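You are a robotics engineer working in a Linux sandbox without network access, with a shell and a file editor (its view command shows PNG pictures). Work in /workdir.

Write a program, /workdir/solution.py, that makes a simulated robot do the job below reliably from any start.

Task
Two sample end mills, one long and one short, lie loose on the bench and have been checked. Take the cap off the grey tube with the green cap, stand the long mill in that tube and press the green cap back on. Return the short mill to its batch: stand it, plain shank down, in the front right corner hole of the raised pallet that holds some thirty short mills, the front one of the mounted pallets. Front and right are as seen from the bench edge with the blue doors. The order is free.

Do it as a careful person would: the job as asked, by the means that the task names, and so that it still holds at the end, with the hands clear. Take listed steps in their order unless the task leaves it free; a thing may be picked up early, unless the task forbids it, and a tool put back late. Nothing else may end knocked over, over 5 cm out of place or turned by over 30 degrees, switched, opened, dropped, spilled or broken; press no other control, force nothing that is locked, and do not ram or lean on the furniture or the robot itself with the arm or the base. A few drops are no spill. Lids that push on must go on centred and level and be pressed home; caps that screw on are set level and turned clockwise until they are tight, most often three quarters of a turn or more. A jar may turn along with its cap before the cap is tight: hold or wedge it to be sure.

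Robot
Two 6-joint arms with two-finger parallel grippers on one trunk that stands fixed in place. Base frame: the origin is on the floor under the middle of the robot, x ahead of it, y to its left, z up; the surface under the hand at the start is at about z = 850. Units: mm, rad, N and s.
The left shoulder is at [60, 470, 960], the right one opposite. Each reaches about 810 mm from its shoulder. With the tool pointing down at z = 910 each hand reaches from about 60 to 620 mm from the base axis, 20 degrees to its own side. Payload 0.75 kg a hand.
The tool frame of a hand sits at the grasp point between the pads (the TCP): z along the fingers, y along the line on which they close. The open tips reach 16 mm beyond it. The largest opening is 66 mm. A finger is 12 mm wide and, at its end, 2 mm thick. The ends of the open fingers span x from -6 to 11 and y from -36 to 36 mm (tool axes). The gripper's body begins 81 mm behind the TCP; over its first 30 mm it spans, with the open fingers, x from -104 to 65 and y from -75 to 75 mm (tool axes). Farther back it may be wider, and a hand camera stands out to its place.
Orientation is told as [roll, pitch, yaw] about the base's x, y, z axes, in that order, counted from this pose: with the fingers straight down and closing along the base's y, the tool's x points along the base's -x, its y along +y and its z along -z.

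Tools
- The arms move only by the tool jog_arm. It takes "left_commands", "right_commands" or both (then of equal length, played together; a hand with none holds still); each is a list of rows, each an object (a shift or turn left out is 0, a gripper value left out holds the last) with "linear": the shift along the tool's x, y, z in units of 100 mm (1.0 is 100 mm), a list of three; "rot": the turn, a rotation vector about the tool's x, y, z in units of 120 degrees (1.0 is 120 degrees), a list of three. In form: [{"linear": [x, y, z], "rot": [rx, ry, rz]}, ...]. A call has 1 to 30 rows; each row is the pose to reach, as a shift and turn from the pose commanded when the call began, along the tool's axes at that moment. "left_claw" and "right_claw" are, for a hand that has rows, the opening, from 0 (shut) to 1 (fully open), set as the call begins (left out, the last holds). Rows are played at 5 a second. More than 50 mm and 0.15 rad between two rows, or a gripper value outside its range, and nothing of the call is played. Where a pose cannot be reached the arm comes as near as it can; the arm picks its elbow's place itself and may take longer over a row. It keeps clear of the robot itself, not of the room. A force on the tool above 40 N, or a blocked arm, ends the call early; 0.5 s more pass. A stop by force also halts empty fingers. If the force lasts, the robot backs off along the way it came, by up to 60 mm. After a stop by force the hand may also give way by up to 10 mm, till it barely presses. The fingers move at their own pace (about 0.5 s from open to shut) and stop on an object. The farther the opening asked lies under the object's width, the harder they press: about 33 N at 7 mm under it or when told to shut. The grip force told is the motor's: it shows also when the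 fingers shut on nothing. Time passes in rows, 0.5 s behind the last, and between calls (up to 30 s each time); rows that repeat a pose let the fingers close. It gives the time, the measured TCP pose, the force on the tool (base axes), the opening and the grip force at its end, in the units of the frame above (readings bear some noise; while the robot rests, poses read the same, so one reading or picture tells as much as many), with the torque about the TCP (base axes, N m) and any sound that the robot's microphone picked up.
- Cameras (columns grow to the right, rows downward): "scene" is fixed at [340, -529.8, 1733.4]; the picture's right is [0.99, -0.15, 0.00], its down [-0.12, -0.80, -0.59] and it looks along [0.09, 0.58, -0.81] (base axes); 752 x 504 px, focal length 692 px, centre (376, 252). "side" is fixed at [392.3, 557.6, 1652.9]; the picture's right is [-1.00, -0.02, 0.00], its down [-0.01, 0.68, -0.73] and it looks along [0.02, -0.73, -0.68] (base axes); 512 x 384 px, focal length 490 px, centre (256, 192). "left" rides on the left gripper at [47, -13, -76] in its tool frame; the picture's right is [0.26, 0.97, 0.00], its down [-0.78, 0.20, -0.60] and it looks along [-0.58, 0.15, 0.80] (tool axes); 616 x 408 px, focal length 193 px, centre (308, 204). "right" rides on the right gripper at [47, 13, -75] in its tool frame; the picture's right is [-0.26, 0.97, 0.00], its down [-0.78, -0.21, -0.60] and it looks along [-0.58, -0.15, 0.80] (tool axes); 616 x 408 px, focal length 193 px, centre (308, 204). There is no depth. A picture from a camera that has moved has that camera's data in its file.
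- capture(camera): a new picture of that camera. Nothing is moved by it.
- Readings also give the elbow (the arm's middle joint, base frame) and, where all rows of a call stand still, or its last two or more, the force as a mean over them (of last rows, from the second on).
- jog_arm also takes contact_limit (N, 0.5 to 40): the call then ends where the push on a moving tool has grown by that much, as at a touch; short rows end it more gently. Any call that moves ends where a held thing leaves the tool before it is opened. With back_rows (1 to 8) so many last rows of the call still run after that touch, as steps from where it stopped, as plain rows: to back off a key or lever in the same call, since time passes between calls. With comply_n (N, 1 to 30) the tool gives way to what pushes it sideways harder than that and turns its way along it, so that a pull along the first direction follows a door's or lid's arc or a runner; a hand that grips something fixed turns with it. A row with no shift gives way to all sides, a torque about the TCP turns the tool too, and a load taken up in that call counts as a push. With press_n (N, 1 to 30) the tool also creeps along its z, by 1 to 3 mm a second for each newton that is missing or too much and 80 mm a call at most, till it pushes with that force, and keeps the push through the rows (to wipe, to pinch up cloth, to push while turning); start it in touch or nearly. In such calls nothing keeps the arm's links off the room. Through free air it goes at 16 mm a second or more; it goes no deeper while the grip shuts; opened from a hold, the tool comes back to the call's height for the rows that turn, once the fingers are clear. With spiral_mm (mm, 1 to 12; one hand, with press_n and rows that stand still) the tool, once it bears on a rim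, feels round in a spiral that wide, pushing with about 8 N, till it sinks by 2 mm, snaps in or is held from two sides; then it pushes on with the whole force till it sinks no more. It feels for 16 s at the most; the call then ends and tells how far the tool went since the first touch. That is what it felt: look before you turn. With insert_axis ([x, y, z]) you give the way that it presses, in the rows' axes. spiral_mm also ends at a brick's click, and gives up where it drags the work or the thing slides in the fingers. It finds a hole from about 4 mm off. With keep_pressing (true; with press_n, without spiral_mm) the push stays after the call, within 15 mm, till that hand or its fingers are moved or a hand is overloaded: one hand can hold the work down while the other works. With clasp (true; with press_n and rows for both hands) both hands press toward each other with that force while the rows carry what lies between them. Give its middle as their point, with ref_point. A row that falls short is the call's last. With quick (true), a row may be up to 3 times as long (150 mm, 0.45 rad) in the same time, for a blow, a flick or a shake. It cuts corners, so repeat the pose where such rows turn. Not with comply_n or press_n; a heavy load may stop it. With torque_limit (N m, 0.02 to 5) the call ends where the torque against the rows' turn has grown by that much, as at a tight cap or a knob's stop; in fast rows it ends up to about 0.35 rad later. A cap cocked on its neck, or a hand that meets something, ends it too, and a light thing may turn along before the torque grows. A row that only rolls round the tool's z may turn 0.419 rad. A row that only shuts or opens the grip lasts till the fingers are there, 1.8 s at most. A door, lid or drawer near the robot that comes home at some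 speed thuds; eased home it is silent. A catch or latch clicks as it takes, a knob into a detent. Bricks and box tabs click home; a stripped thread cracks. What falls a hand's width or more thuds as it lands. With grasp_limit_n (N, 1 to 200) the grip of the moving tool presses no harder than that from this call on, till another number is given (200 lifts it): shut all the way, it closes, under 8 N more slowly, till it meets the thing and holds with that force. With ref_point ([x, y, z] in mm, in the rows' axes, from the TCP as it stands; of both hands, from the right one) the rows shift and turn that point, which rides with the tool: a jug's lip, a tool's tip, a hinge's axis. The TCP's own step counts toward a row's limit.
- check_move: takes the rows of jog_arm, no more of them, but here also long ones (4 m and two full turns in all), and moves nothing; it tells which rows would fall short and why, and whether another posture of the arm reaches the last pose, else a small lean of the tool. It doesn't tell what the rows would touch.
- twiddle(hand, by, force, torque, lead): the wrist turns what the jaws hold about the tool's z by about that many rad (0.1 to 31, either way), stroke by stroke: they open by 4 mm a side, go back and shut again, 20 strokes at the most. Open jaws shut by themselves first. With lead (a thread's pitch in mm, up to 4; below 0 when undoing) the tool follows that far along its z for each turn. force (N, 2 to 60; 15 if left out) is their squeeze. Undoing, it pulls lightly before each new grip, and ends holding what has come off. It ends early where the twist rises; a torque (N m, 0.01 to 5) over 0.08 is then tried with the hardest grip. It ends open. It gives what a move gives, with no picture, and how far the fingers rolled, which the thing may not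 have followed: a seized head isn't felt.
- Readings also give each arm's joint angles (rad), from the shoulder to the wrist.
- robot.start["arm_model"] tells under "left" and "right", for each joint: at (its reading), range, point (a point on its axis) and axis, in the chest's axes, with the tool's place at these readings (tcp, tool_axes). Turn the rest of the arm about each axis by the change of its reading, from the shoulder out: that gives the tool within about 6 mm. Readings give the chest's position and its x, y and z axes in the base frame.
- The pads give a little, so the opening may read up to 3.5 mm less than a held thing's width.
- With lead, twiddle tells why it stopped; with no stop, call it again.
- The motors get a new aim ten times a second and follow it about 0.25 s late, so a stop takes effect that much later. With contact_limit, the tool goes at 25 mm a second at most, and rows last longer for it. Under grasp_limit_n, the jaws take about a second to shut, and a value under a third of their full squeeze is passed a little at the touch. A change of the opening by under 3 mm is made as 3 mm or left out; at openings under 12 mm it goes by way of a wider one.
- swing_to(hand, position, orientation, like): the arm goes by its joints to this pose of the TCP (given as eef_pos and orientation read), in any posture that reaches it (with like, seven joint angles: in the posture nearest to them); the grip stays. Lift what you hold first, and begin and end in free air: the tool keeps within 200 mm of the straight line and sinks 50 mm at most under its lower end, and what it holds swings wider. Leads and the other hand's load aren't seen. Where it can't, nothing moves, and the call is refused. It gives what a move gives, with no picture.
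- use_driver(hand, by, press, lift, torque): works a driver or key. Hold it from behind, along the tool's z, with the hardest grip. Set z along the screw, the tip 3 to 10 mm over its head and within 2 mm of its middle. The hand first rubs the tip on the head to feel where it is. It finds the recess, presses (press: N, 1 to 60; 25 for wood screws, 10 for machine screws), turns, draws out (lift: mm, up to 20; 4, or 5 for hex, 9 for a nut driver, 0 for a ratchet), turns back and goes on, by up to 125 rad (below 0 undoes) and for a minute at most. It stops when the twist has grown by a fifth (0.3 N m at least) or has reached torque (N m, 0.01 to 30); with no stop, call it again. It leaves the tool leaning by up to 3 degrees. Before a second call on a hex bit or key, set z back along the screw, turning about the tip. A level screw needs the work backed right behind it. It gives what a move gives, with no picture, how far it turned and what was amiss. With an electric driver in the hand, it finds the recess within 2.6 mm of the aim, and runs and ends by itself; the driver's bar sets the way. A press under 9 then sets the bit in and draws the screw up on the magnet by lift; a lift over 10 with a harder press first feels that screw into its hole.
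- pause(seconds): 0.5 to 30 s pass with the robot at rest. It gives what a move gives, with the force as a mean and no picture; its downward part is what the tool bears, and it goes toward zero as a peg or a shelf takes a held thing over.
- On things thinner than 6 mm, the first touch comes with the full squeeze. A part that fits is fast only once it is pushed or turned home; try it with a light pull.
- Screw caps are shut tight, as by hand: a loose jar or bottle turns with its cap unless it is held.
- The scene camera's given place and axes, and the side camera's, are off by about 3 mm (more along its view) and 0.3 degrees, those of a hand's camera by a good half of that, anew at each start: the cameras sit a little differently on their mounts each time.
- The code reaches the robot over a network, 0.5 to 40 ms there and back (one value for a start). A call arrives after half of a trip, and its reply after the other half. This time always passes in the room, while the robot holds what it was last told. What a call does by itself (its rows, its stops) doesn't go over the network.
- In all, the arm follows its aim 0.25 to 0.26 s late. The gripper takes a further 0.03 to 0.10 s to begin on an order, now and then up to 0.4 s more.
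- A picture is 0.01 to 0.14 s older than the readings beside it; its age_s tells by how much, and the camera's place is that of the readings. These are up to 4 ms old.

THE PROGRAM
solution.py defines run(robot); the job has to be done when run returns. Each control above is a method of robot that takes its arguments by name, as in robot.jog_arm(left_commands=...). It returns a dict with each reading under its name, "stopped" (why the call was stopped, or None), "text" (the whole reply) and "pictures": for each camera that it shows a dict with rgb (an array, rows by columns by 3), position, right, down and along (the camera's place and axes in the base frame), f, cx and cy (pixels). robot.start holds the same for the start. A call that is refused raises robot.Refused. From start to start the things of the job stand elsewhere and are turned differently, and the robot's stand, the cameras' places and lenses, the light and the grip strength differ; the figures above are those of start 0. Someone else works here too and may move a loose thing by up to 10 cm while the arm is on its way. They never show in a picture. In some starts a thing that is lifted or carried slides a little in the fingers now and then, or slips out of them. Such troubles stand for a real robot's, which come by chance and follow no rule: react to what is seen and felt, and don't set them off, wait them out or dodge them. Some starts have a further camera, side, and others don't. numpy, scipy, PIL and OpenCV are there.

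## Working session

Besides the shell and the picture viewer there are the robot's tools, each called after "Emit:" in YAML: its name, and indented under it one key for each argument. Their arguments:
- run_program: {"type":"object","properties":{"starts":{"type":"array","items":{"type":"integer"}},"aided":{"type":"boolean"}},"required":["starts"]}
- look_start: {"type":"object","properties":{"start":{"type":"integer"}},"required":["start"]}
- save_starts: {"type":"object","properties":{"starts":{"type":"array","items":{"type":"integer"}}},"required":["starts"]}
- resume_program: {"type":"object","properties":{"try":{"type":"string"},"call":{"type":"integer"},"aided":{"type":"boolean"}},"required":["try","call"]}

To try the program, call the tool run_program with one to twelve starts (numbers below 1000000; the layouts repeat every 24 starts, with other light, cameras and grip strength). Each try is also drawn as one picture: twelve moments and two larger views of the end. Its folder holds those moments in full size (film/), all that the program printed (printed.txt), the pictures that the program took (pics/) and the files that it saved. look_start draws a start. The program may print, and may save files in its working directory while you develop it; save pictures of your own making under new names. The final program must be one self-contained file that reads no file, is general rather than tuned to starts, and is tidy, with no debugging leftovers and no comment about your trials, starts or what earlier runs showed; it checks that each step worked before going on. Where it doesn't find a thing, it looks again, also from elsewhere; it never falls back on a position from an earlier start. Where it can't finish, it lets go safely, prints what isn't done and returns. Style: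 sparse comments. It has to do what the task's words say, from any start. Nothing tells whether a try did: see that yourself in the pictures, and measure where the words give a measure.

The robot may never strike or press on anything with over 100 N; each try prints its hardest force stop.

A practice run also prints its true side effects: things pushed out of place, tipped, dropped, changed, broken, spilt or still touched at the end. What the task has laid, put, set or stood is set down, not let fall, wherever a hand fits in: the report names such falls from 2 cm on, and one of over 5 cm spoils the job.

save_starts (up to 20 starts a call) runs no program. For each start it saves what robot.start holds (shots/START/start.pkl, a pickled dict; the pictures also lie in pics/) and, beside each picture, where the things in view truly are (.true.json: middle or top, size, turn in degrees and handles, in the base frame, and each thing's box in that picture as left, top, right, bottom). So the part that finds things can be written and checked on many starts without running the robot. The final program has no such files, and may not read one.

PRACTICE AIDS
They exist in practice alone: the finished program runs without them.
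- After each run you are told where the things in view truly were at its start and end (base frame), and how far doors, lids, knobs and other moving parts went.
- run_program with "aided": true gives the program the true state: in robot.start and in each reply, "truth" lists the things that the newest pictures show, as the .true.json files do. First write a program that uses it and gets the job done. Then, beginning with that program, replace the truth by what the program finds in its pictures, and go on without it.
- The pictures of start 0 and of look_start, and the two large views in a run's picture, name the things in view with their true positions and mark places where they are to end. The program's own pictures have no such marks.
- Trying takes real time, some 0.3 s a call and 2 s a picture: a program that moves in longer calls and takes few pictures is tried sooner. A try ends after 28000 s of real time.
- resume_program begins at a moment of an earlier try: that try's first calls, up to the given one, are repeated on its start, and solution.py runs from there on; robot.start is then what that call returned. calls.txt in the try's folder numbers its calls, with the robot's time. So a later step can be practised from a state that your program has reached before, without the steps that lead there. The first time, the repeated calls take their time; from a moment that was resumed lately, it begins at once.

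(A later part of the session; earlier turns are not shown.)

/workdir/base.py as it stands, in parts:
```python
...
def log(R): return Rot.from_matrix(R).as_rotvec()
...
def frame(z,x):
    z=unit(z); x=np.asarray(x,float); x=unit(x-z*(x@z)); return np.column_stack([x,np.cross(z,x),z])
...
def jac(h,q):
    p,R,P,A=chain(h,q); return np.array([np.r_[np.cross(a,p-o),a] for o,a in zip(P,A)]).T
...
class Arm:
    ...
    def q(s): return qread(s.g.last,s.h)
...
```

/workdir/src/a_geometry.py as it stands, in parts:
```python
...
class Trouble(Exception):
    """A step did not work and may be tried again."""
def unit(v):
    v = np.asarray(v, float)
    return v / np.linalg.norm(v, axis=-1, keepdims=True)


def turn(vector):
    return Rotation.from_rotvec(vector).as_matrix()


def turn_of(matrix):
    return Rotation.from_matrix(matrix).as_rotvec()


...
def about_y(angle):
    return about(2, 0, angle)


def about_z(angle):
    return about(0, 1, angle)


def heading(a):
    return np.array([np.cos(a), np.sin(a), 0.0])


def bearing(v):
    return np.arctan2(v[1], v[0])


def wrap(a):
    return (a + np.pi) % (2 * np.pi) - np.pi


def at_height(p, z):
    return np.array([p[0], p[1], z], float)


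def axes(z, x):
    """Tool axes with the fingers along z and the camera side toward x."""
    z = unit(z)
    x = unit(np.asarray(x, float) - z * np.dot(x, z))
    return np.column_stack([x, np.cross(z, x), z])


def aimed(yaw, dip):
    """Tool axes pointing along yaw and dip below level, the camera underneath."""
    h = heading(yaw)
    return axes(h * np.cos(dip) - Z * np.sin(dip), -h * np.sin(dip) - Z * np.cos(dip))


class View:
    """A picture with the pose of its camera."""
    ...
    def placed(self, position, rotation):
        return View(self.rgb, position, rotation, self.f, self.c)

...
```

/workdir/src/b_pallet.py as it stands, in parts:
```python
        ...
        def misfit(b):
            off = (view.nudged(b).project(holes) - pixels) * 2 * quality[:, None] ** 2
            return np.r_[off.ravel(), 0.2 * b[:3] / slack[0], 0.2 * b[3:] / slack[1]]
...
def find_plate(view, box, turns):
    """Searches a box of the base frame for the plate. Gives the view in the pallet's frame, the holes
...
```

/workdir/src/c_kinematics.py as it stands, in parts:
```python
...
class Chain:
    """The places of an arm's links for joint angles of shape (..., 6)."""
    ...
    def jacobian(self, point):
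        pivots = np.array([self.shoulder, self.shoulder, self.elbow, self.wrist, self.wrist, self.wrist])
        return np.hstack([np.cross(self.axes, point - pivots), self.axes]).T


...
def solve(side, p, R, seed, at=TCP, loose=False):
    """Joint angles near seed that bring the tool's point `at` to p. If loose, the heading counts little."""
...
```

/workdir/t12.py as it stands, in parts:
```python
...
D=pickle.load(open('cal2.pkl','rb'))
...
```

View /workdir/v/a.png

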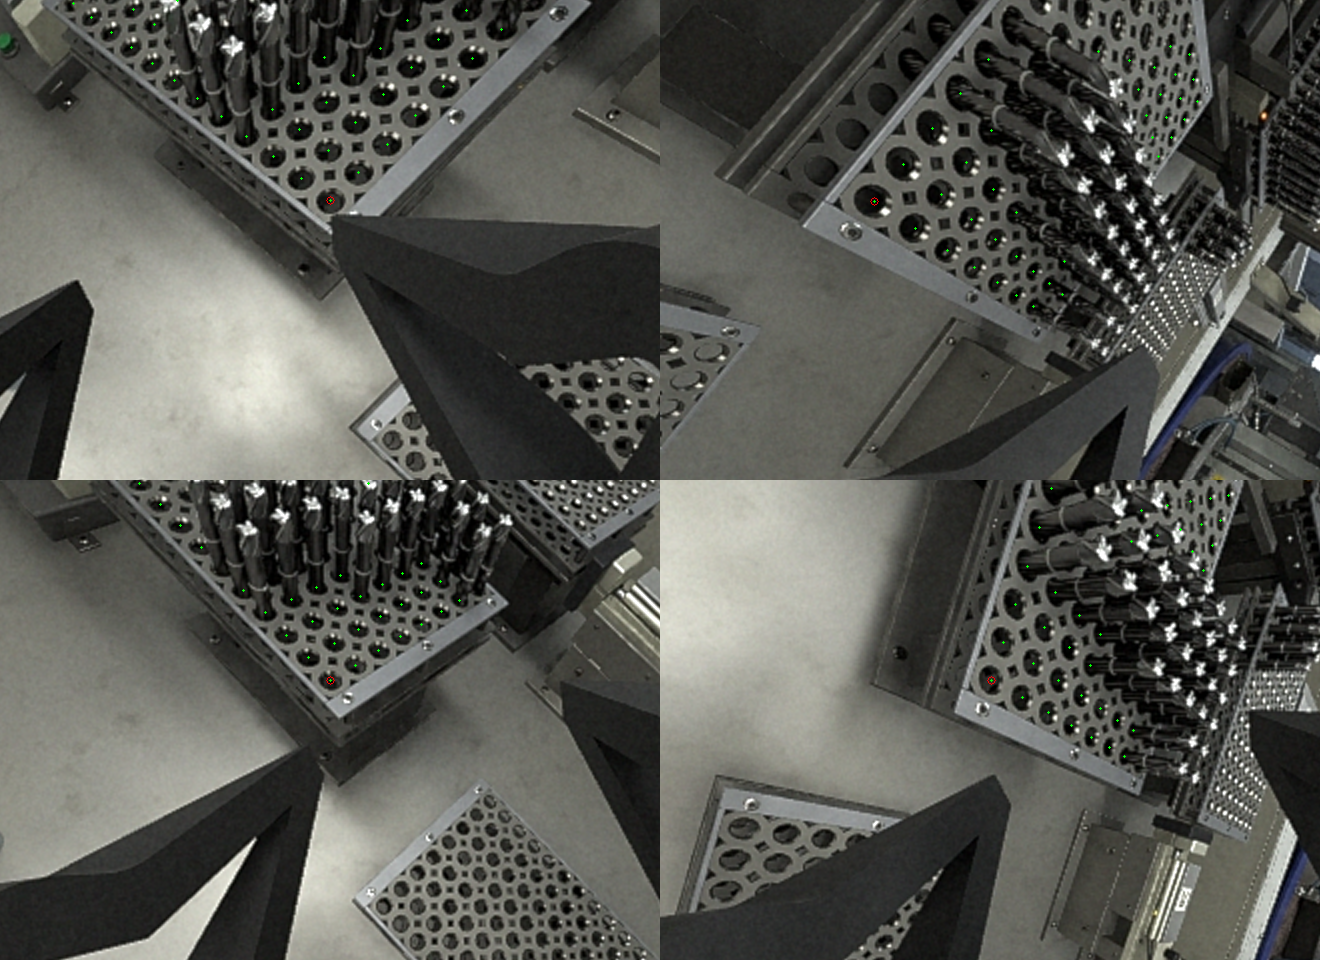

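```bash
cd /workdir; cat > t15.py <<'E'
exec(open('t12.py').read().split("for h in ('left'")[0])
def fk2(h,q,L,B,T):
    R=turn(T)@about_z(q[0])@about_y(q[1]); p=SHOULDER[h]+B+R@(UPPER_ARM*(1+L[0]/306)); R=R@about_y(q[2]); p=p+R[:,2]*(FOREARM+L[1])
    R=R@about_z(q[3])@about_y(q[4])@about_z(q[5]); return p+R[:,2]*HAND,R
names=dict(len=(12,14),base=(14,17),tilt=(17,19),scale=(19,25),flex=(25,29),sign=(29,32))
for key in sorted({(d['s'],d['h']) for d in D}):
    dd=[d for d in D if (d['s'],d['h'])==key]; h=key[1]; H=at_height(dd[0]['H'],PLATE)
    qm=np.mean([d['q'] for d in dd],0); print(key,'q std',np.std([d['q'] for d in dd],0),'mean',qm)
    def res(t):
        out=[]
        for d in dd:
            dq=np.radians(t[:6]+t[19:25]*(d['q']-qm)+d['G']*np.r_[0,t[25:29],0]+np.r_[0,0,0,t[29]*np.sign(d['G'][3]),t[30]*np.sign(d['G'][4]),t[31]*np.sign(d['G'][5])])
            p,R=fk2(h,d['q']+dq,t[12:14],t[14:17],np.radians(np.r_[t[17:19],0])); p=p+R@(d['mp']+t[6:9])-H; R=R@turn(np.radians(t[9:12]))@d['mR']
            m=d['holes'].mean(0); a=(m-d['p'])@d['R']; 
            out.append(np.r_[(m-p)@R-a,np.degrees(turn_of(d['R'].T@R))*5])
        return np.array(out)
    for use in ([],['len'],['base'],['tilt'],['scale'],['flex'],['sign'],['base','tilt'],['base','len'],['base','scale'],['base','flex'],['base','sign']):
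        idx=list(range(12))+[i for u in use for i in range(*names[u])]
        def full(x): t=np.zeros(32); t[idx]=x; return t
        pri=np.r_[[.02]*6,[.2]*3,[2]*3,[.02]*20]
        r=least_squares(lambda x:np.r_[res(full(x)).ravel(),x*pri[idx]],np.zeros(len(idx)))
        e=res(full(r.x)); print('   ',use,'rms',np.sqrt((e**2).mean()).round(2),r.x[:6],r.x[6:9],r.x[12:])
E
time python t15.py
```

```text
(0, 'right') q std [0.1  0.14 0.29 0.27 0.28 1.53] mean [ 0.54  0.42  0.86 -0.06  1.19  0.6 ]
    [] rms 0.84 [-0.45  1.02 -1.17  0.22  1.6  -1.35] [ 1.36  1.67 -4.73] []
    ['len'] rms 0.65 [-0.46  0.22 -0.05  0.26  1.42 -1.4 ] [ 1.65  1.06 -2.97] [0.88 2.72]
    ['base'] rms 0.55 [-0.1   0.3  -0.02  0.13  1.32 -1.1 ] [ 1.76  1.12 -3.64] [ 4.53 -1.73  1.73]
    ['tilt'] rms 0.75 [-0.26  1.68 -1.25 -0.17  1.62 -1.35] [ 1.61  1.75 -4.87] [ 0.68 -0.3 ]
    ['scale'] rms 0.75 [-0.5   1.33 -1.48  0.3   1.62 -1.45] [ 1.39  1.64 -6.24] [-0.24 -0.22  0.2   0.19  0.07 -0.01]
    ['flex'] rms 0.76 [-0.49  1.9  -2.16  0.31  1.79 -1.44] [ 1.44  1.6  -5.84] [-0.09  0.2  -0.37 -0.34]
    ['sign'] rms 0.83 [-0.45  1.09 -1.21  0.24  0.78 -1.36] [ 1.36  1.67 -5.23] [-0.05  0.78  0.01]
    ['base', 'tilt'] rms 0.55 [-0.11  0.49 -0.03  0.11  1.34 -1.12] [ 1.77  1.12 -3.64] [ 4.43 -1.53  1.65  0.12 -0.15]
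    ['base', 'len'] rms 0.54 [-0.11  0.37 -0.07  0.13  1.3  -1.1 ] [ 1.77  1.17 -3.65] [ 4.38 -1.78  2.99 -1.4   0.64]
    ['base', 'scale'] rms 0.54 [-0.06  0.27  0.05  0.11  1.29 -1.06] [ 1.72  1.16 -4.01] [ 4.97 -1.9   1.58 -0.09 -0.07  0.02 -0.07  0.18  0.  ]
    ['base', 'flex'] rms 0.53 [-0.03  0.14  0.01  0.07  1.58 -1.02] [ 1.74  1.15 -4.03] [ 5.57 -1.88  0.94  0.01  0.02  0.13 -0.52]
    ['base', 'sign'] rms 0.55 [-0.1   0.28  0.    0.12  0.66 -1.1 ] [ 1.78  1.11 -3.48] [ 4.56 -1.78  1.8   0.01  0.66  0.01]
(1, 'left') q std [0.13 0.13 0.26 0.31 0.34 0.63] mean [-0.75  0.09  1.5   0.52  0.82 -2.17]
    [] rms 0.53 [ 1.5  -0.47  0.31 -4.25  0.75  1.04] [-1.15 -0.56 -1.7 ] []
    ['len'] rms 0.52 [ 1.51 -0.81  0.71 -4.28  0.72  1.04] [-0.92 -0.48 -0.98] [0.52 1.19]
    ['base'] rms 0.24 [ 1.05 -0.26  0.08 -4.17  0.99  0.71] [-0.34  0.32 -3.79] [ 4.02  3.79 -0.27]
    ['tilt'] rms 0.31 [ 1.43 -0.21  0.05 -3.93  0.88  1.17] [-0.11  0.18 -3.11] [-0.46  0.33]
    ['scale'] rms 0.51 [ 1.51 -0.53  0.33 -4.3   0.76  1.08] [-1.03 -0.58 -1.35] [-0.02 -0.1   0.07 -0.15  0.04 -0.01]
    ['flex'] rms 0.52 [ 1.51 -0.49 -0.01 -4.24  0.67  1.06] [-1.02 -0.6  -1.28] [-0.01  0.1   0.15  0.22]
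    ['sign'] rms 0.53 [ 1.5  -0.48  0.32 -2.13  0.37  1.02] [-1.15 -0.56 -1.7 ] [ 2.12  0.37 -0.02]
    ['base', 'tilt'] rms 0.21 [ 1.14 -0.15 -0.11 -4.04  0.98  0.85] [-0.17  0.36 -3.75] [ 2.3   3.21 -0.1  -0.14  0.2 ]
    ['base', 'len'] rms 0.23 [ 1.06 -0.31  0.13 -4.16  0.98  0.71] [-0.23  0.33 -3.1 ] [ 2.83  4.69 -0.54  0.69  1.09]
    ['base', 'scale'] rms 0.22 [ 1.03 -0.38  0.14 -4.17  1.05  0.72] [-0.25  0.33 -3.46] [ 4.42  3.62 -0.52  0.13  0.25  0.2  -0.05  0.11  0.  ]
    ['base', 'flex'] rms 0.23 [ 1.04 -0.37  0.04 -4.13  1.01  0.71] [-0.34  0.3  -3.68] [ 4.27  3.63 -0.3   0.01  0.03  0.12 -0.07]
    ['base', 'sign'] rms 0.24 [ 1.05 -0.26  0.08 -2.08  0.49  0.71] [-0.33  0.32 -3.78] [ 4.01  3.79 -0.26  2.08  0.49 -0.01]
(1, 'right') q std [0.2  0.22 0.32 0.4  0.38 0.69] mean [ 0.88  0.38  1.13 -0.5   1.   -1.86]
    [] rms 0.28 [-0.2   0.17 -0.14  0.49 -0.01 -1.49] [ 0.57  0.24 -1.58] []
    ['len'] rms 0.27 [-0.2   0.16 -0.1   0.48 -0.02 -1.47] [ 0.44  0.39 -1.51] [ 0.55 -0.07]
    ['base'] rms 0.27 [-0.18  0.22 -0.14  0.48 -0.03 -1.46] [ 0.46  0.29 -1.49] [ 0.08 -0.25  0.67]
    ['tilt'] rms 0.26 [-0.21  0.42 -0.13  0.53 -0.01 -1.48] [ 0.72  0.36 -1.43] [ 0.14 -0.22]
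    ['scale'] rms 0.24 [-0.18  0.2  -0.22  0.45  0.07 -1.49] [ 0.56  0.33 -1.35] [ 0.09  0.24  0.18  0.09 -0.03  0.04]
    ['flex'] rms 0.26 [-0.21  0.11 -0.5   0.52 -0.01 -1.51] [ 0.49  0.24 -1.77] [ 0.02  0.08 -0.2   0.06]
    ['sign'] rms 0.26 [-0.21  0.22 -0.18  0.5  -0.   -1.5 ] [ 0.58  0.26 -1.83] [-0.05 -0.   -0.01]
    ['base', 'tilt'] rms 0.25 [-0.15  0.38 -0.11  0.55  0.01 -1.39] [ 0.68  0.34 -1.52] [ 0.74 -0.62  0.41  0.05 -0.23]
    ['base', 'len'] rms 0.26 [-0.17  0.18 -0.12  0.48  0.01 -1.46] [ 0.47  0.38 -0.87] [-0.94 -1.26 -0.12  1.15  0.72]
    ['base', 'scale'] rms 0.23 [-0.18  0.45 -0.41  0.43  0.03 -1.47] [ 0.66  0.28 -0.85] [-1.09 -0.99  1.31  0.    0.23  0.21  0.08 -0.06  0.04]
    ['base', 'flex'] rms 0.25 [-0.21  0.19 -0.67  0.52 -0.03 -1.5 ] [ 0.5   0.22 -1.36] [-0.43 -0.43  0.72  0.02  0.11 -0.18  0.07]
    ['base', 'sign'] rms 0.26 [-0.19  0.25 -0.18  0.49 -0.01 -1.47] [ 0.51  0.27 -1.74] [ 0.08 -0.25  0.45 -0.04 -0.01 -0.01]
(3, 'right') q std [0.13 0.11 0.28 0.39 0.27 0.7 ] mean [0.45 0.3  1.18 0.3  0.87 1.72]
    [] rms 1.47 [ 2.07 -1.4   1.82 -4.12 -4.09 -0.21] [-0.13 -2.01 -3.07] []
    ['len'] rms 1.13 [ 2.11 -0.33  0.24 -4.19 -4.03 -0.06] [ 0.46  0.33 -3.66] [-3.6  -5.31]
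    ['base'] rms 0.57 [ 1.45  0.99 -1.01 -4.07 -3.91 -0.52] [-1.39  0.67 -0.64] [-17.59   0.01   2.76]
    ['tilt'] rms 1.44 [ 2.01 -1.47  1.64 -3.95 -4.02 -0.04] [-1.25 -1.95 -3.61] [-0.45 -0.05]
    ['scale'] rms 1.15 [ 2.04 -2.38  2.81 -4.14 -4.19 -0.2 ] [-0.14 -1.36  1.78] [ 0.75 -0.14 -0.78 -0.21 -0.19  0.08]
    ['flex'] rms 1.26 [ 2.05 -3.18  4.71 -4.12 -4.47 -0.21] [ 0.09 -1.69 -0.72] [ 0.2  -0.63  0.37  0.7 ]
    ['sign'] rms 1.44 [ 2.08 -1.56  1.93 -4.12 -4.18 -0.23] [-0.25 -1.96 -2.1 ] [0.09 0.16 0.07]
    ['base', 'tilt'] rms 0.56 [ 1.43  0.56 -1.06 -4.06 -3.9  -0.55] [-1.39  0.63 -0.68] [-17.9    0.09   3.11  -0.22   0.45]
    ['base', 'len'] rms 0.56 [ 1.46  1.08 -1.09 -4.07 -3.91 -0.53] [-1.31  0.62 -0.34] [-18.07  -0.39   4.63  -1.72   0.85]
    ['base', 'scale'] rms 0.53 [ 1.36  1.11 -1.16 -4.03 -3.82 -0.61] [-1.42  0.59 -1.85] [-17.56   1.12   2.46  -0.12   0.2    0.23  -0.11   0.34  -0.  ]
    ['base', 'flex'] rms 0.55 [ 1.38  0.8  -0.55 -4.01 -3.78 -0.6 ] [-1.35  0.63 -1.13] [-17.04   0.99   2.4    0.01  -0.09   0.25  -0.21]
    ['base', 'sign'] rms 0.57 [ 1.44  0.97 -0.97 -4.04 -3.89 -0.56] [-1.38  0.67 -0.44] [-17.64   0.06   2.94   0.03  -0.01   0.02]
(6, 'left') q std [0.14 0.2  0.32 0.39 0.32 0.84] mean [-0.82  0.4   1.07  0.65  1.05  1.64]
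    [] rms 0.81 [ 1.85 -0.95  0.77 -5.51 -0.12  1.24] [ 1.19 -2.13  2.08] []
    ['len'] rms 0.57 [ 1.85 -0.59  0.17 -5.43 -0.14  1.29] [ 1.54 -1.06  1.52] [-2.72 -1.3 ]
    ['base'] rms 0.45 [ 1.51 -0.33 -0.16 -5.38  0.08  1.12] [ 1.02 -0.64  1.28] [-0.05  5.76 -1.85]
    ['tilt'] rms 0.71 [ 1.75 -1.44  0.53 -5.15 -0.03  1.32] [ 0.4  -2.06  0.98] [0.11 0.8 ]
    ['scale'] rms 0.68 [ 1.75 -1.26  1.17 -5.38 -0.21  1.04] [ 1.45 -1.91  3.52] [ 0.04 -0.17 -0.25 -0.33  0.16  0.1 ]
    ['flex'] rms 0.72 [ 1.73 -1.32  2.61 -5.19 -0.2   1.05] [ 1.43 -2.15  3.78] [ 0.01 -0.42  0.62  0.34]
    ['sign'] rms 0.75 [ 1.85 -1.03  0.8  -5.47 -0.24  1.25] [ 0.98 -2.13  2.67] [0.09 0.17 0.01]
    ['base', 'tilt'] rms 0.24 [ 1.63 -0.28 -0.43 -4.97  0.06  1.4 ] [ 0.52 -0.76  1.54] [-3.09  3.62 -1.48 -0.38  0.51]
    ['base', 'len'] rms 0.43 [ 1.52 -0.29 -0.19 -5.4   0.06  1.12] [ 0.87 -0.62  0.75] [ 0.78  5.25 -0.6  -1.69  0.1 ]
    ['base', 'scale'] rms 0.37 [ 1.44 -0.32 -0.08 -5.36  0.03  1.01] [ 0.9  -0.74  1.02] [ 0.6   6.23 -1.25 -0.14 -0.14  0.03 -0.16  0.24  0.05]
    ['base', 'flex'] rms 0.41 [ 1.55 -0.06  0.17 -5.34 -0.02  1.15] [ 0.9  -0.83  2.28] [-1.12  5.74 -0.92 -0.03 -0.11  0.23  0.28]
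    ['base', 'sign'] rms 0.4 [ 1.54 -0.47 -0.09 -5.39  0.01  1.18] [ 0.94 -0.73  1.43] [ 0.23  5.14 -2.38  0.04  0.12 -0.02]
real	0m14.186s
user	0m14.330s
sys	0m0.024s
```

```bash
cd /workdir; cat > t16.py <<'E'
exec(open('t12.py').read().split("for h in ('left'")[0])
np.set_printoptions(precision=1,suppress=True,linewidth=200)
for key,mc in (((3,'right'),[-1.39,0.67,-0.64]),((6,'left'),[0.52,-0.76,1.54])):
    dd=[d for d in D if (d['s'],d['h'])==key]; h=key[1]; H=at_height(dd[0]['H'],PLATE)
    for d in dd:
        c=Chain(h,d['q']); R=d['R']@d['mR'].T; p=d['p']+H-R@(d['mp']+mc)
        w=turn_of(R@c.R.T); dq=np.linalg.solve(c.jacobian(c.p),np.r_[p-c.p,w])
        print(np.degrees(d['q']).round(0),'dp',p-c.p,'dwrist',p-R[:,2]*HAND-c.wrist,'w',np.degrees(w),'dq',np.degrees(dq))
L=pickle.load(open('runs/005_start3/log.pkl','rb'))
print([t for t in L[0][2]['truth'] if 'hole' in t['name']], D[-20]['H'])
print(L[0][2]['arm_model']['right'])
E
python t16.py
```

```text
[16. 11. 84. 44. 47. 57.] dp [-6.3  3.2  1.9] dwrist [-15.5  11.1   2.9] w [-3.6 -4.2 -0.4] dq [ 2.1 -2.4  2.6 -4.2 -4.3 -0.4]
[ 10.  12.  93.  70.  55. 103.] dp [-8.5  3.8 -9.6] dwrist [-15.2  11.9   0.4] w [-4.7 -2.9 -0.8] dq [ 2.  -2.4  3.2 -3.4 -4.7 -1.6]
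[ 25.  22.  62.  31.  59. 144.] dp [-5.4  6.9  1.9] dwrist [-18.5  12.6  -0.1] w [-2.1 -5.1 -0.5] dq [ 2.4 -2.7  4.1 -4.1 -5.6 -0.6]
[ 30.  22.  53.   8.  79. 117.] dp [-3.5  7.5  6. ] dwrist [-19.1  10.9   0.8] w [-1.3 -5.3  0.5] dq [ 2.4 -3.   4.4 -4.2 -5.4  0.1]
[26. 15. 68. 21. 46.  9.] dp [-7.9  7.8  7.3] dwrist [-18.8  12.1  -0.1] w [-2.1 -5.5 -0.1] dq [ 2.6 -2.6  3.7 -4.7 -5.5  0.2]
[33. 16. 69. 18. 27. 36.] dp [-13.8  10.7  10.7] dwrist [-19.9  11.8  -0.6] w [-1.5 -5.8  0.3] dq [ 2.8 -2.4  3.5 -5.4 -5.6  0.9]
[ 29.   3.  95.  30.  35. 100.] dp [-7.7  7.6  6.1] dwrist [-18.5  11.2   0.3] w [-2.1 -5.6  0.5] dq [ 2.9 -2.   2.4 -5.  -5.2  1. ]
[ 18.  22.  64.  34.  50. 109.] dp [-6.2  6.   3.3] dwrist [-16.6  13.1   0.8] w [-3.  -4.6 -0.5] dq [ 2.2 -2.8  4.  -3.9 -5.3 -0.9]
[ 21.  12.  76.  21.  41. 128.] dp [-7.4  7.6  7.9] dwrist [-17.3  12.2   0.2] w [-2.8 -5.4  0.4] dq [ 2.4 -2.5  3.3 -4.6 -5.2  0.1]
[ 36.  12.  84. -21.  17.  99.] dp [-19.6  20.4  12.7] dwrist [-19.9  11.3  -0.1] w [-1.4 -5.3  3.8] dq [ 2.9 -2.   2.8 -8.2 -4.2  4.1]
[ 36.  18.  79.  -4.  41. 152.] dp [-9.5 14.5 10.3] dwrist [-20.   11.2   0. ] w [-0.9 -5.6  2.7] dq [ 2.7 -2.   2.9 -4.9 -4.8  1.3]
[ 36.  15.  68. -19.  43. 110.] dp [-12.6  16.5  14.4] dwrist [-20.   12.6   0.7] w [-1.7 -5.5  2.5] dq [ 3.  -2.   2.7 -6.  -4.   1.9]
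[ 28.  19.  55.  -7.  62. 156.] dp [-6.7 10.6 11.2] dwrist [-18.8  12.3  -0.1] w [-2.1 -5.4  1.4] dq [ 2.6 -2.8  4.2 -4.9 -5.2  0.8]
[ 19.  25.  46.  12.  59. 117.] dp [-7.2  7.2  8.4] dwrist [-18.1  12.4  -0.5] w [-2.4 -5.2 -0. ] dq [ 2.2 -4.1  6.7 -4.2 -6.7 -0.7]
[25. 29. 45. 20. 62. 65.] dp [-7.   7.5  5.1] dwrist [-19.9  13.5  -0.3] w [-2.1 -5.2 -0.6] dq [ 2.4 -4.   6.7 -4.4 -6.7 -0.6]
[22. 26. 41. 15. 71. 73.] dp [-4.6  5.6  7.8] dwrist [-16.2  10.8   2.1] w [-2.  -4.6 -0.2] dq [ 2.  -3.4  5.2 -3.9 -5.3 -0.7]
[-30.   9.  82.  -4.  41.  89.] dp [1.  8.7 3.4] dwrist [ 4.3 17.   1. ] w [-4.2  1.9  0.7] dq [ 2.4 -1.   1.  -6.7 -0.4  2.8]
[-42.  16.  72.  17.  40. 112.] dp [ 1.6 10.1  0.1] dwrist [ 6.3 15.6  2. ] w [-3.4  2.7  0.7] dq [ 2.1 -1.2  1.3 -5.7 -0.7  1.7]
[-50.  22.  55.  50.  76. 164.] dp [  0.7   8.9 -10.3] dwrist [ 8.6 15.4  2.4] w [-2.9  4.  -0.2] dq [ 2.  -1.5  1.8 -5.4 -0.8  0.8]
[-45.  22.  69.  53.  63. 138.] dp [ -0.3  11.7 -10. ] dwrist [ 8.  15.7  2.5] w [-3.3  3.8  0.9] dq [ 2.  -1.2  1.4 -5.4 -0.8  1. ]
[-51.  34.  46.  40.  76. 118.] dp [-0.2  8.1 -8.1] dwrist [ 9.6 15.9  2.6] w [-3.   4.  -0.1] dq [ 1.9 -1.8  2.6 -5.4 -1.2  0.5]
[-54.  39.  34.  48.  73.  72.] dp [ 2.   9.5 -9.1] dwrist [ 9.8 16.2  2.7] w [-2.7  4.  -0.5] dq [ 1.9 -3.   4.8 -5.1 -1.7 -0.6]
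[-45.  31.  41.  41.  79. -22.] dp [ 0.1  7.1 -7.9] dwrist [ 7.9 17.   2.6] w [-3.3  3.5 -0.8] dq [ 2.  -1.9  2.7 -5.6 -1.2  0.5]
[-57.  40.  43.  67.  68.  41.] dp [  5.1  13.7 -11.6] dwrist [10.9 14.8  3.8] w [-2.4  4.5  0.6] dq [ 1.8 -2.1  3.  -5.1 -0.6 -0.2]
[-57.  37.  36.  51.  91. 119.] dp [  1.2   8.3 -10.4] dwrist [10.5 15.6  3.2] w [-2.5  4.5 -0.7] dq [ 1.9 -2.7  4.2 -5.6 -1.4 -0.3]
[-57.  34.  46.  58.  76.  35.] dp [  2.6  10.9 -11. ] dwrist [10.7 14.8  3.9] w [-2.4  4.6  0.1] dq [ 1.8 -1.9  2.5 -5.4 -0.8  0.3]
[-49.  25.  61.  43.  61.  37.] dp [ 0.2 10.  -7.5] dwrist [ 8.7 15.7  2.7] w [-3.1  3.9  0.4] dq [ 2.  -1.4  1.7 -5.5 -0.9  1. ]
[-51.  15.  89.  73.  55. 122.] dp [  1.6  16.6 -11.1] dwrist [ 8.2 12.9  2.8] w [-2.6  4.   2.3] dq [ 1.9 -1.   1.  -5.3 -0.5  0.9]
[-47.  16.  63.  29.  60. 114.] dp [-0.9  8.  -4.1] dwrist [ 7.  16.1  2.1] w [-3.2  3.3 -0.2] dq [ 2.1 -1.5  1.7 -5.6 -0.9  1.3]
[-46.   9.  84.  17.  40. 150.] dp [ 0.9  8.5 -0.5] dwrist [ 5.8 13.8  0.9] w [-3.3  2.8  1. ] dq [ 1.9 -1.2  1.3 -5.3 -0.9  1.4]
[-37.  12.  68.   1.  44. 120.] dp [1.1 8.9 3. ] dwrist [ 5.4 16.   1.6] w [-3.7  2.3 -0. ] dq [ 2.2 -1.1  1.1 -6.1 -0.5  2.1]
[-34.   5.  91.  10.  20.  97.] dp [ 3.6 13.8  1.6] dwrist [ 4.4 15.5  1.2] w [-3.8  2.1  1.4] dq [ 2.3 -1.   1.  -7.5 -0.6  3.5]
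[{'name': 'front pallet front right hole', 'top': [631.0, -107.0, 977.0], 'size': [12.0, 12.0], 'yaw': -90.0}] [ 631. -107.  977.]
{'at': [1.04929, 0.3735, 0.0, 0.69639, 0.00035, 2.08445, 1.04737], 'range': [[-3.05433, 3.05433], [-1.81514, 1.22173], [0.0, 0.0], [0.03491, 3.10669], [-3.05433, 3.05433], [-1.8326, 2.19911], [-3.05433, 3.05433]], 'point': [[60.0, -470.0, -48.1], [60.0, -470.0, 0.0], [60.0, -470.0, 0.0], [142.2, -327.0, 257.6], [229.6, -174.9, 353.6], [273.3, -98.8, 401.6], [272.5, -100.0, 296.9]], 'axis': [[0.0, 0.0, 1.0], [-0.8671, 0.4982, 0.0], [0.0, 0.0, 0.0], [-0.8671, 0.4982, 0.0], [0.437, 0.7606, 0.4801], [-0.8672, 0.498, 0.0004], [-0.0067, -0.011, -0.9999]], 'slides': [False, False, False, False, False, False, False], 'tcp': [272.0, -101.0, 201.9], 'tool_axes': [[-1.0, -0.0014, 0.006], [-0.0015, 0.9999, -0.011], [-0.0059, -0.011, -0.9999]]}
```

```bash
cd /workdir
cat > src/c_kinematics.py <<'E'


# ---- The arms' geometry. Joint angles count as for the right arm; the left arm's readings are mirrored.

SHOULDER = {"left": np.array([60.0, 470.0, 960.0]), "right": np.array([60.0, -470.0, 960.0])}
SIGNS = {"left": np.array([-1.0, 1, 1, -1, 1, -1]), "right": np.ones(6)}
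UPPER_ARM, FOREARM, HAND = np.array([59.5, 0.0, 300.0]), 300.0, 199.8
LOW = np.array([-3.05, -1.81, 0.04, -3.05, -1.83, -3.05])
HIGH = np.array([3.05, 1.22, 3.10, 3.05, 2.19, 3.05])
TCP = np.zeros(3)
WIDEST = 66.0


class Model:
    """An arm with its 17 errors: shift and turn of its foot, five joint zeros, shift and turn of its camera."""

    def __init__(self, side, errors):
        self.errors = errors
        self.shoulder, self.foot = SHOULDER[side] + errors[:3], turn(errors[3:6])
        self.zeros = np.r_[0, errors[6:11]]
        self.camera_shift, self.camera_turn = errors[11:14], turn(errors[14:])

    def postures(self, p, R):
        """The elbow-up joint readings that give a pose of the TCP."""
        wrist = (p - R[:, 2] * HAND - self.shoulder) @ self.foot
        upper, kink = np.linalg.norm(UPPER_ARM), np.arctan2(UPPER_ARM[0], UPPER_ARM[2])
        cosine = (wrist @ wrist - upper ** 2 - FOREARM ** 2) / (2 * upper * FOREARM)
        if abs(cosine) > 1:
            return []
        bend = np.arccos(cosine)
        lean = np.arctan2(np.hypot(*wrist[:2]), wrist[2]) - np.arctan2(FOREARM * np.sin(bend), upper + FOREARM * cosine)
        w = (self.foot @ about_z(bearing(wrist)) @ about_y(lean + bend)).T @ R
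        return [wrap(np.array([bearing(wrist), lean - kink, bend + kink, np.arctan2(s * w[1, 2], s * w[0, 2]),
                               s * np.arccos(np.clip(w[2, 2], -1, 1)), np.arctan2(s * w[2, 1], -s * w[2, 0])])
                     - self.zeros) for s in (1, -1)]

    def solve(self, p, R, seed, at=TCP, loose=False):
        """Joint readings near seed that bring the tool's point `at` to p. If loose, the heading counts little."""
        weight = np.array([1, 1, 1, 400, 400, 6 if loose else 400])
        q = seed.copy()
        for _ in range(25):
            chain = Chain(self, q)
            point = chain.point(at)
            miss = np.r_[p - point, turn_of(R @ chain.R.T)] * weight
            rows = np.vstack([chain.jacobian(point) * weight[:, None], 3 * np.eye(6)])
            step = np.linalg.lstsq(rows, np.r_[miss, 3 * (seed - q)], rcond=None)[0]
            q += step / max(1, np.abs(step).max() / 0.3)
            if np.abs(step).max() < 1e-5:
                break
        return q if np.linalg.norm(miss) < 4 else None


class Chain:
    """The places of an arm's links for joint readings of shape (..., 6)."""

    def __init__(self, model, q):
        q = q + model.zeros
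        waist = model.foot @ about_z(q[..., 0])
        upper = waist @ about_y(q[..., 1])
        fore = upper @ about_y(q[..., 2])
        rolled = fore @ about_z(q[..., 3])
        self.R = rolled @ about_y(q[..., 4]) @ about_z(q[..., 5])
        self.shoulder = model.shoulder
        self.elbow = self.shoulder + upper @ UPPER_ARM
        self.wrist = self.elbow + fore[..., 2] * FOREARM
        self.p = self.wrist + self.R[..., 2] * HAND
        self.axes = [waist[..., 2], waist[..., 1], waist[..., 1], fore[..., 2], rolled[..., 1], self.R[..., 2]]

    def point(self, local):
        return self.p + self.R @ local

    def local(self, point):
        return (point - self.p) @ self.R

    def jacobian(self, point):
        pivots = np.array([self.shoulder, self.shoulder, self.elbow, self.wrist, self.wrist, self.wrist])
        return np.hstack([np.cross(self.axes, point - pivots), self.axes]).T

    def spheres(self, carried):
        """The arm as rows of x, y, z, radius: the spheres carried in the tool's frame, forearm, upper arm."""
        centres = [self.p[..., None, :] + carried[:, :3] @ np.swapaxes(self.R, -1, -2)]
        share = np.linspace(0, 1, 7)[:, None]
        for a, b in ((self.wrist, self.elbow), (self.elbow, self.shoulder)):
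            centres.append(a[..., None, :] + share * (b - a)[..., None, :])
        centres = np.concatenate(centres, axis=-2)
        radii = np.r_[carried[:, 3], [38] * 7, [50] * 7]
        return np.concatenate([centres, np.broadcast_to(radii[:, None], centres.shape[:-1] + (1,))], axis=-1)


def workable(q, spare=0.04, least_bend=0.5):
    return q is not None and (q > LOW + spare).all() and (q < HIGH - spare).all() and q[2] > least_bend


# ---- What the arms have to keep clear of.

FURNITURE = np.array([
    (-28, 170, -48, 268, 0, PLATE + 2),       # the raised pallet
    (-8, 150, 45, 230, 0, PLATE + 57),        # its mills
    (50, 150, -8, 230, 0, PLATE + 57),
    (170, 900, -100, 900, 0, BENCH + 300),    # the pallets behind it
    (-62, 900, -400, -98, 0, BENCH + 42),     # the loose pallet
    (-70, 900, -900, -280, 0, BENCH + 200),   # scales
    (-45, 900, 268, 900, 0, BENCH + 140),     # gauge and slide
    (-300, -260, 655, 780, 0, BENCH + 100),   # the other tubes
    (-62, 900, 238, 900, BENCH + 415, 3000),  # the gantry
    (-105, 900, 450, 900, BENCH + 380, 3000),
], float)


def hand_spheres(width):
    """The gripper as rows of x, y, z, radius in the tool's frame."""
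    finger = [(0, 1, 11, 5), (1, 2, 2, 6), (2, 4, -9, 8), (2, 7, -22, 11), (2, 11, -40, 16), (2, 12, -62, 22)]
    rail = [(x, y, -96, 21) for x in (-8, 18) for y in range(-60, 61, 30)]
    cover = [(x, y, z, 22) for x in (-88, -62) for y in (-11, 11) for z in (-97, -121)]
    rest = [(48, -13, -86, 21), (48, 13, -86, 21), (0, 0, -135, 44), (0, 0, -168, 42)]
    return np.array([(x, s * (width / 2 + y), z, r) for x, y, z, r in finger for s in (1, -1)] + rail + cover + rest)


def rod_spheres(a, b, radius):
    count = int(np.linalg.norm(b - a) / (1.2 * radius)) + 2
    return np.column_stack([np.linspace(a, b, count), np.full(count, radius)])


def gap_between(spheres, others):
    """The least distance of spheres (..., n, 4) from others (..., m, 4)."""
    apart = np.linalg.norm(spheres[..., :, None, :3] - others[..., None, :, :3], axis=-1)
    return (apart - spheres[..., :, None, 3] - others[..., None, :, 3]).min(axis=(-1, -2))


def gap_to_furniture(spheres):
    centres = spheres[..., None, :3]
    outside = np.maximum(FURNITURE[:, ::2] - centres, centres - FURNITURE[:, 1::2])
    return (np.linalg.norm(np.maximum(outside, 0), axis=-1) - spheres[..., 3:]).min(axis=(-1, -2))
E
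cat > src/d_arm.py <<'E'


# ---- Moving an arm. Places are in the pallet's frame, with heights as in the base frame.

USUAL_PALLET = np.array([631.0, -107.0, 0.0])
LAG_MIDDLE = np.array([0, -21.5, -6, 0, -1.5, 0]) / 1000
LAG_SPREAD = np.array([2.5, 18, 9, 2.5, 3.5, 3]) / 1000


def tool_axes(orientation):
    return Rotation.from_euler("xyz", orientation).as_matrix() @ DOWN


class Arm:
    """One arm. Its joints stick, so each is commanded ahead by the lag that it has lately shown."""

    def __init__(self, robot, side):
        self.robot, self.side, self.other = robot, side, None
        self.nominal = Model(side, np.zeros(17))
        self.model = Model(side, np.r_[-USUAL_PALLET, np.zeros(14)])
        self.lag = {1: LAG_MIDDLE + LAG_SPREAD, -1: LAG_MIDDLE - LAG_SPREAD}
        self.load = np.zeros((0, 4))
        self.random = np.random.default_rng(1)
        self.read(robot.start)
        self.command = None
        camera, hand = View.of(robot.start["pictures"][side]), Chain(self.nominal, self.q)
        self.mount = hand.local(camera.p), hand.R.T @ camera.R

    def read(self, reply):
        q = np.array(reply[self.side + "_joint angles"])[[0, 1, 3, 4, 5, 6]] * SIGNS[self.side]
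        self.q = self.sharpened(q, np.array(reply[self.side + "_eef_pos"]), tool_axes(reply[self.side + "_orientation"]))
        self.width = reply[self.side + "_grip_width"]
        self.force = np.array(reply[self.side + "_ft_force"])

    def sharpened(self, q, p, R):
        """Joint readings corrected by a reading of the pose, which has more digits."""
        hand, weight = Chain(self.nominal, q), np.array([0.006] * 3 + [1] * 3)
        rows = np.vstack([hand.jacobian(hand.p) * weight[:, None], 0.5 * np.eye(6)])
        miss = np.r_[p - hand.p, turn_of(R @ hand.R.T)] * weight
        return q + np.linalg.lstsq(rows, np.r_[miss, np.zeros(6)], rcond=None)[0]

    def call(self, control, **arguments):
        reply = getattr(self.robot, control)(**arguments)
        self.read(reply)
        self.other.read(reply)
        return reply["stopped"]

    def hand(self, q=None):
        return Chain(self.model, self.q if q is None else q)

    def camera(self, q, model=None):
        model = model or self.model
        hand = Chain(model, q)
        return hand.point(self.mount[0] + model.camera_shift), hand.R @ model.camera_turn @ self.mount[1]

    def look(self):
        view = View.of(self.robot.capture(camera=self.side)["pictures"][self.side])
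        R = view.R @ self.mount[1].T
        self.q = self.sharpened(self.q, view.p - R @ self.mount[0], R)
        return view.placed(*self.camera(self.q))

    def spheres(self, q=None, width=None):
        return self.hand(q).spheres(np.vstack([self.load, hand_spheres(self.width if width is None else width)]))

    def clearance(self, q, things=(), width=None, bench=True):
        """The least distance, for each posture, from the furniture, the given things and the robot itself."""
        spheres = self.spheres(q, width)
        gaps = [gap_to_furniture(spheres), gap_between(spheres, np.vstack([self.other.spheres(), *things])),
                gap_between(spheres[..., :-16, :], spheres[..., -12:, :]) + 12]
        if bench:
            gaps.append((spheres[..., 2] - spheres[..., 3]).min(axis=-1) - BENCH)
        return np.min(gaps, axis=0)

    def route(self, goal, things, margin):
        """Joint angles to pass on a clear way to the goal."""
        need = min(margin, 0.8 * self.clearance(np.array([self.q, goal]), things).min())
        if need < 0:
            need = 1.25 * need - 1
        ways = [[goal]]
        for spread in np.linspace(0.1, 1.0, 150):
            ends = np.array([0.75 * self.q + 0.25 * goal, 0.25 * self.q + 0.75 * goal])
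            vias = ends + self.random.normal(0, spread, (2, 6)) * [0.4, 0.4, 0.6, 0.5, 0.8, 1] - [0, 0.4 * spread, 0, 0, 0, 0]
            ways += [[*via, goal] for via in (vias.mean(axis=0, keepdims=True), vias) if all(map(workable, via))]
        for way in sorted(ways, key=lambda way: np.abs(np.diff([self.q, *way], axis=0) * [3, 3, 2, 1, 1, 0.5]).sum()):
            legs = (np.linspace(a, b, int(np.abs((b - a) * [4, 4, 3, 1, 1, 1]).max() / 0.1) + 2)
                    for a, b in zip([self.q, *way], way))
            if all(self.clearance(leg, things).min() >= need for leg in legs):
                return way
        raise Trouble("no clear way for the %s arm" % self.side)

    def swing(self, command):
        hand, like = Chain(self.nominal, command), command * SIGNS[self.side]
        stopped = self.call("swing_to", hand=self.side, position=hand.p.tolist(), like=np.insert(like, 2, 0).tolist(),
                            orientation=Rotation.from_matrix(hand.R @ DOWN).as_euler("xyz").tolist())
        self.command = None if stopped else command
        return stopped

    def rest(self):
        """Commands the arm to stay where it is, without pushing."""
        self.swing(self.q + (self.lag[1] + self.lag[-1]) / 2)

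    def ahead(self, sense):
        return np.where(sense > 0, self.lag[1], np.where(sense < 0, self.lag[-1], (self.lag[1] + self.lag[-1]) / 2))

    def travel(self, goal, things=(), margin=25):
        """Goes through free air to a posture."""
        for via in self.route(goal, things, margin):
            start = self.q
            for q in np.linspace(start, via, int(np.abs((via - start) * [2, 2, 1.5, 1, 1, 0.6]).max() / 0.8) + 2)[1:]:
                if self.swing(np.clip(q + self.ahead(np.round(q - self.q, 2)), LOW, HIGH)):
                    self.rest()
                    raise Trouble("the %s arm was stopped on its way" % self.side)

    def send(self, commands, width=None, **options):
        """Plays joint commands as rows."""
        if self.command is None:
            self.rest()
        dense = []
        for a, b in zip([self.command, *commands], commands):
            ends = Chain(self.nominal, np.array([a, b]))
            rows = max(np.linalg.norm(ends.p[1] - ends.p[0]) / 40, np.linalg.norm(turn_of(ends.R[0].T @ ends.R[1])) / 0.12)
            dense += list(np.linspace(a, b, int(rows) + 2)[1:])
        if width is not None:
            options[self.side + "_claw"] = float(np.clip(width / WIDEST, 0, 1))
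        for first in range(0, len(dense), 30):
            part = np.array(dense[first:first + 30])
            start, poses = Chain(self.nominal, self.command), Chain(self.nominal, part)
            rows = [{"linear": (start.local(p) / 100).tolist(), "rot": (turn_of(start.R.T @ R) / np.radians(120)).tolist()}
                    for p, R in zip(poses.p, poses.R)]
            stopped = self.call("jog_arm", **{self.side + "_commands": rows}, **options)
            self.command = None if stopped else part[-1]
            if stopped:
                return stopped
        return None

    def path(self, p, R, at=TCP, loose=False, step=20.0, start=None):
        """Postures along the straight way of the tool's point `at` to p, or None."""
        q = self.q if start is None else start
        hand = self.hand(q)
        here, swivel = hand.point(at), turn_of(R @ hand.R.T)
        count = int(max(np.linalg.norm(p - here) / step, np.linalg.norm(swivel) / 0.08)) + 1
        path = []
        for share in np.arange(1, count + 1) / count:
            q = self.model.solve(here + share * (p - here), turn(share * swivel) @ hand.R, q, at, loose)
            if not workable(q, 0.01, 0.35):
                return None
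            path.append(q)
        return np.array(path)

    def follow(self, path, learn=True):
        """Runs along postures and then takes the strain off the joints."""
        aim, sense, commands = self.q, np.zeros(6), []
        for q in path:
            moves = np.abs(q - aim) > 0.0007
            sense, aim = np.where(moves, np.sign(q - aim), sense), np.where(moves, q, aim)
            commands.append(aim + self.ahead(sense))
        stopped = self.send(commands + [commands[-1], aim + self.ahead(0 * sense)])
        if stopped:
            self.rest()
            raise Trouble("the %s arm was stopped: %s" % (self.side, stopped))
        if learn:
            miss = np.clip(aim - self.q, -0.006, 0.006)
            for s in (1, -1):
                self.lag[s] = self.lag[s] + miss * np.where(sense == s, 0.6, 0.3) * np.abs(sense)

    def move(self, p, R, at=TCP, loose=False, step=20.0, within=None, learn=True):
        """Goes straight to a pose; with `within` it corrects till it is that near. Gives what is left."""
        for _ in range(5 if within else 1):
            path = self.path(p, R, at, loose, step)
            if path is None:
                raise Trouble("out of the %s arm's reach" % self.side)
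            self.follow(path, learn)
            left = p - self.hand().point(at)
            if np.linalg.norm(left) < (within or 0):
                break
        return left

    def grip(self, width, **options):
        """Sets the opening, 0 to hold, and gives the opening reached."""
        if self.command is None:
            self.rest()
        self.send([self.command] * 4, width, **options)
        return self.width
E
cat > src/e_calibrate.py <<'E'


# ---- The readings are off by millimetres and degrees, so each arm first learns its errors from views of the pallet.

ERROR_SIZES = np.r_[100, 100, 4, np.radians([0.5, 0.5, 3, 1, 1, 4, 3, 1.5]), 1.5, 1.5, 2.5, np.radians([0.2] * 3)]
VIEWS_TO_CALIBRATE = 9


def view_misfit(arm, model, q, place, axes_seen, middle):
    """How far, in standard errors, the modelled camera is from one that was locked on holes around `middle`."""
    p, R = arm.camera(q, model)
    far = np.linalg.norm(middle - place) / 200
    return np.r_[((middle - p) @ R - (middle - place) @ axes_seen) / (0.3 + far * np.array([0.1, 0.1, 0.4])),
                 turn_of(axes_seen.T @ R) / (0.001 + 0.001 * far)]


def fit_errors(arm, sightings):
    """Fits the arm's model. Gives the information on the scaled errors and each sighting's misfit."""
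    usual = np.r_[-USUAL_PALLET, np.zeros(14)]

    def misfits(scaled):
        model = Model(arm.side, usual + scaled * ERROR_SIZES)
        return np.concatenate([view_misfit(arm, model, *sighting) for sighting in sightings] + [scaled])
    fit = least_squares(misfits, (arm.model.errors - usual) / ERROR_SIZES)
    arm.model = Model(arm.side, usual + fit.x * ERROR_SIZES)
    return fit.jac.T @ fit.jac, np.sqrt((fit.fun[:-17].reshape(-1, 6) ** 2).mean(axis=1))


def viewpoints(arm, margin):
    """Random postures in which the camera sees the empty holes on the arm's side of the pallet."""
    middle = np.array([45, 25 if arm.side == "right" else 190, PLATE])
    found = []
    for _ in range(1500):
        u = arm.random.uniform
        rise = u(0.6, 1.4)
        sight = heading(bearing(middle - arm.model.shoulder) + u(-1.1, 1.1)) * np.cos(rise) - Z * np.sin(rise)
        inside = unit([u(-0.3, 0.0), u(-0.6, 0.6), 1])
        R = axes(sight, X) @ about_z(u(-np.pi, np.pi)) @ axes(inside, X).T
        found += filter(workable, arm.model.postures(middle - sight * u(130, 300) - R @ arm.mount[0], R))
    found = np.array([q for q in found if abs(q[3]) < 1.6 and q[4] > -0.8])
    spheres = arm.spheres(found)[:, :-7]
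    high = (spheres[..., 2] - spheres[..., 3]).min(axis=1) > BENCH + TUBE_H + margin
    return found[high & (arm.clearance(found) > margin)], middle


def most_telling(arm, candidates, middle, information):
    def worth(q):
        seen = (q, *arm.camera(q), middle)
        nudged = (Model(arm.side, arm.model.errors + 1e-4 * step) for step in np.diag(ERROR_SIZES))
        slopes = np.array([view_misfit(arm, model, *seen) for model in nudged]) / 1e-4
        return np.linalg.slogdet(information + slopes @ slopes.T)[1] - 0.15 * np.abs(q - arm.q).sum()
    return max(candidates[arm.random.permutation(len(candidates))[:60]], key=worth)


def sight_pallet(arm, reach, degrees):
    """Looks for the pallet near where the arm's model has it."""
    steps = np.arange(-degrees, degrees + 1, 3)
    turns = [np.radians(r) for r in itertools.product(steps, repeat=3) if np.linalg.norm(r) <= 1.25 * degrees]
    found = find_plate(arm.look(), (-reach, reach, -reach, reach), turns)
    if found is None or found[2] < 0.35 or len(found[1]) < 14:
        return None
    return arm.q, found[0].p + PLATE * Z, found[0].R, found[1].mean(axis=0) + PLATE * Z


def first_sighting(arm, reach):
    """Looks from high up, and from other places if need be."""
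    spot = np.array([-90.0, -50.0, 1170.0]) if arm.side == "right" else np.array([-110.0, 220.0, 1150.0])
    for shift in ((0, 0, 0), (-60, 0, 0), (0, -50, 0), (-40, 50, 0), (40, 0, 0), (-100, -50, 0), (-40, -100, 0)):
        p = spot + shift
        for q in filter(workable, arm.model.postures(p, aimed(0.45 if arm.side == "right" else -0.35, 0.75))[:1]):
            arm.travel(q, [ABOVE_TUBES], 40)
            if sighting := sight_pallet(arm, reach, 6):
                return sighting
    raise Trouble("the pallet was not found")


def calibrate(arm, reach):
    sightings = [first_sighting(arm, reach)]
    information, _ = fit_errors(arm, sightings)
    for _ in range(3 * VIEWS_TO_CALIBRATE):
        rough = len(sightings) < 4
        arm.travel(most_telling(arm, *viewpoints(arm, 45 if rough else 30), information), [ABOVE_TUBES], 35)
        if sighting := sight_pallet(arm, 45, 3 if rough else 0):
            sightings.append(sighting)
            information, misfits = fit_errors(arm, sightings)
            if len(sightings) >= 5 and misfits.max() > 2.5:
                del sightings[misfits.argmax()]
                information, _ = fit_errors(arm, sightings)
            elif len(sightings) >= VIEWS_TO_CALIBRATE:
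                return
    raise Trouble("the %s arm could not be calibrated" % arm.side)
E
```

```text
(no output)
```

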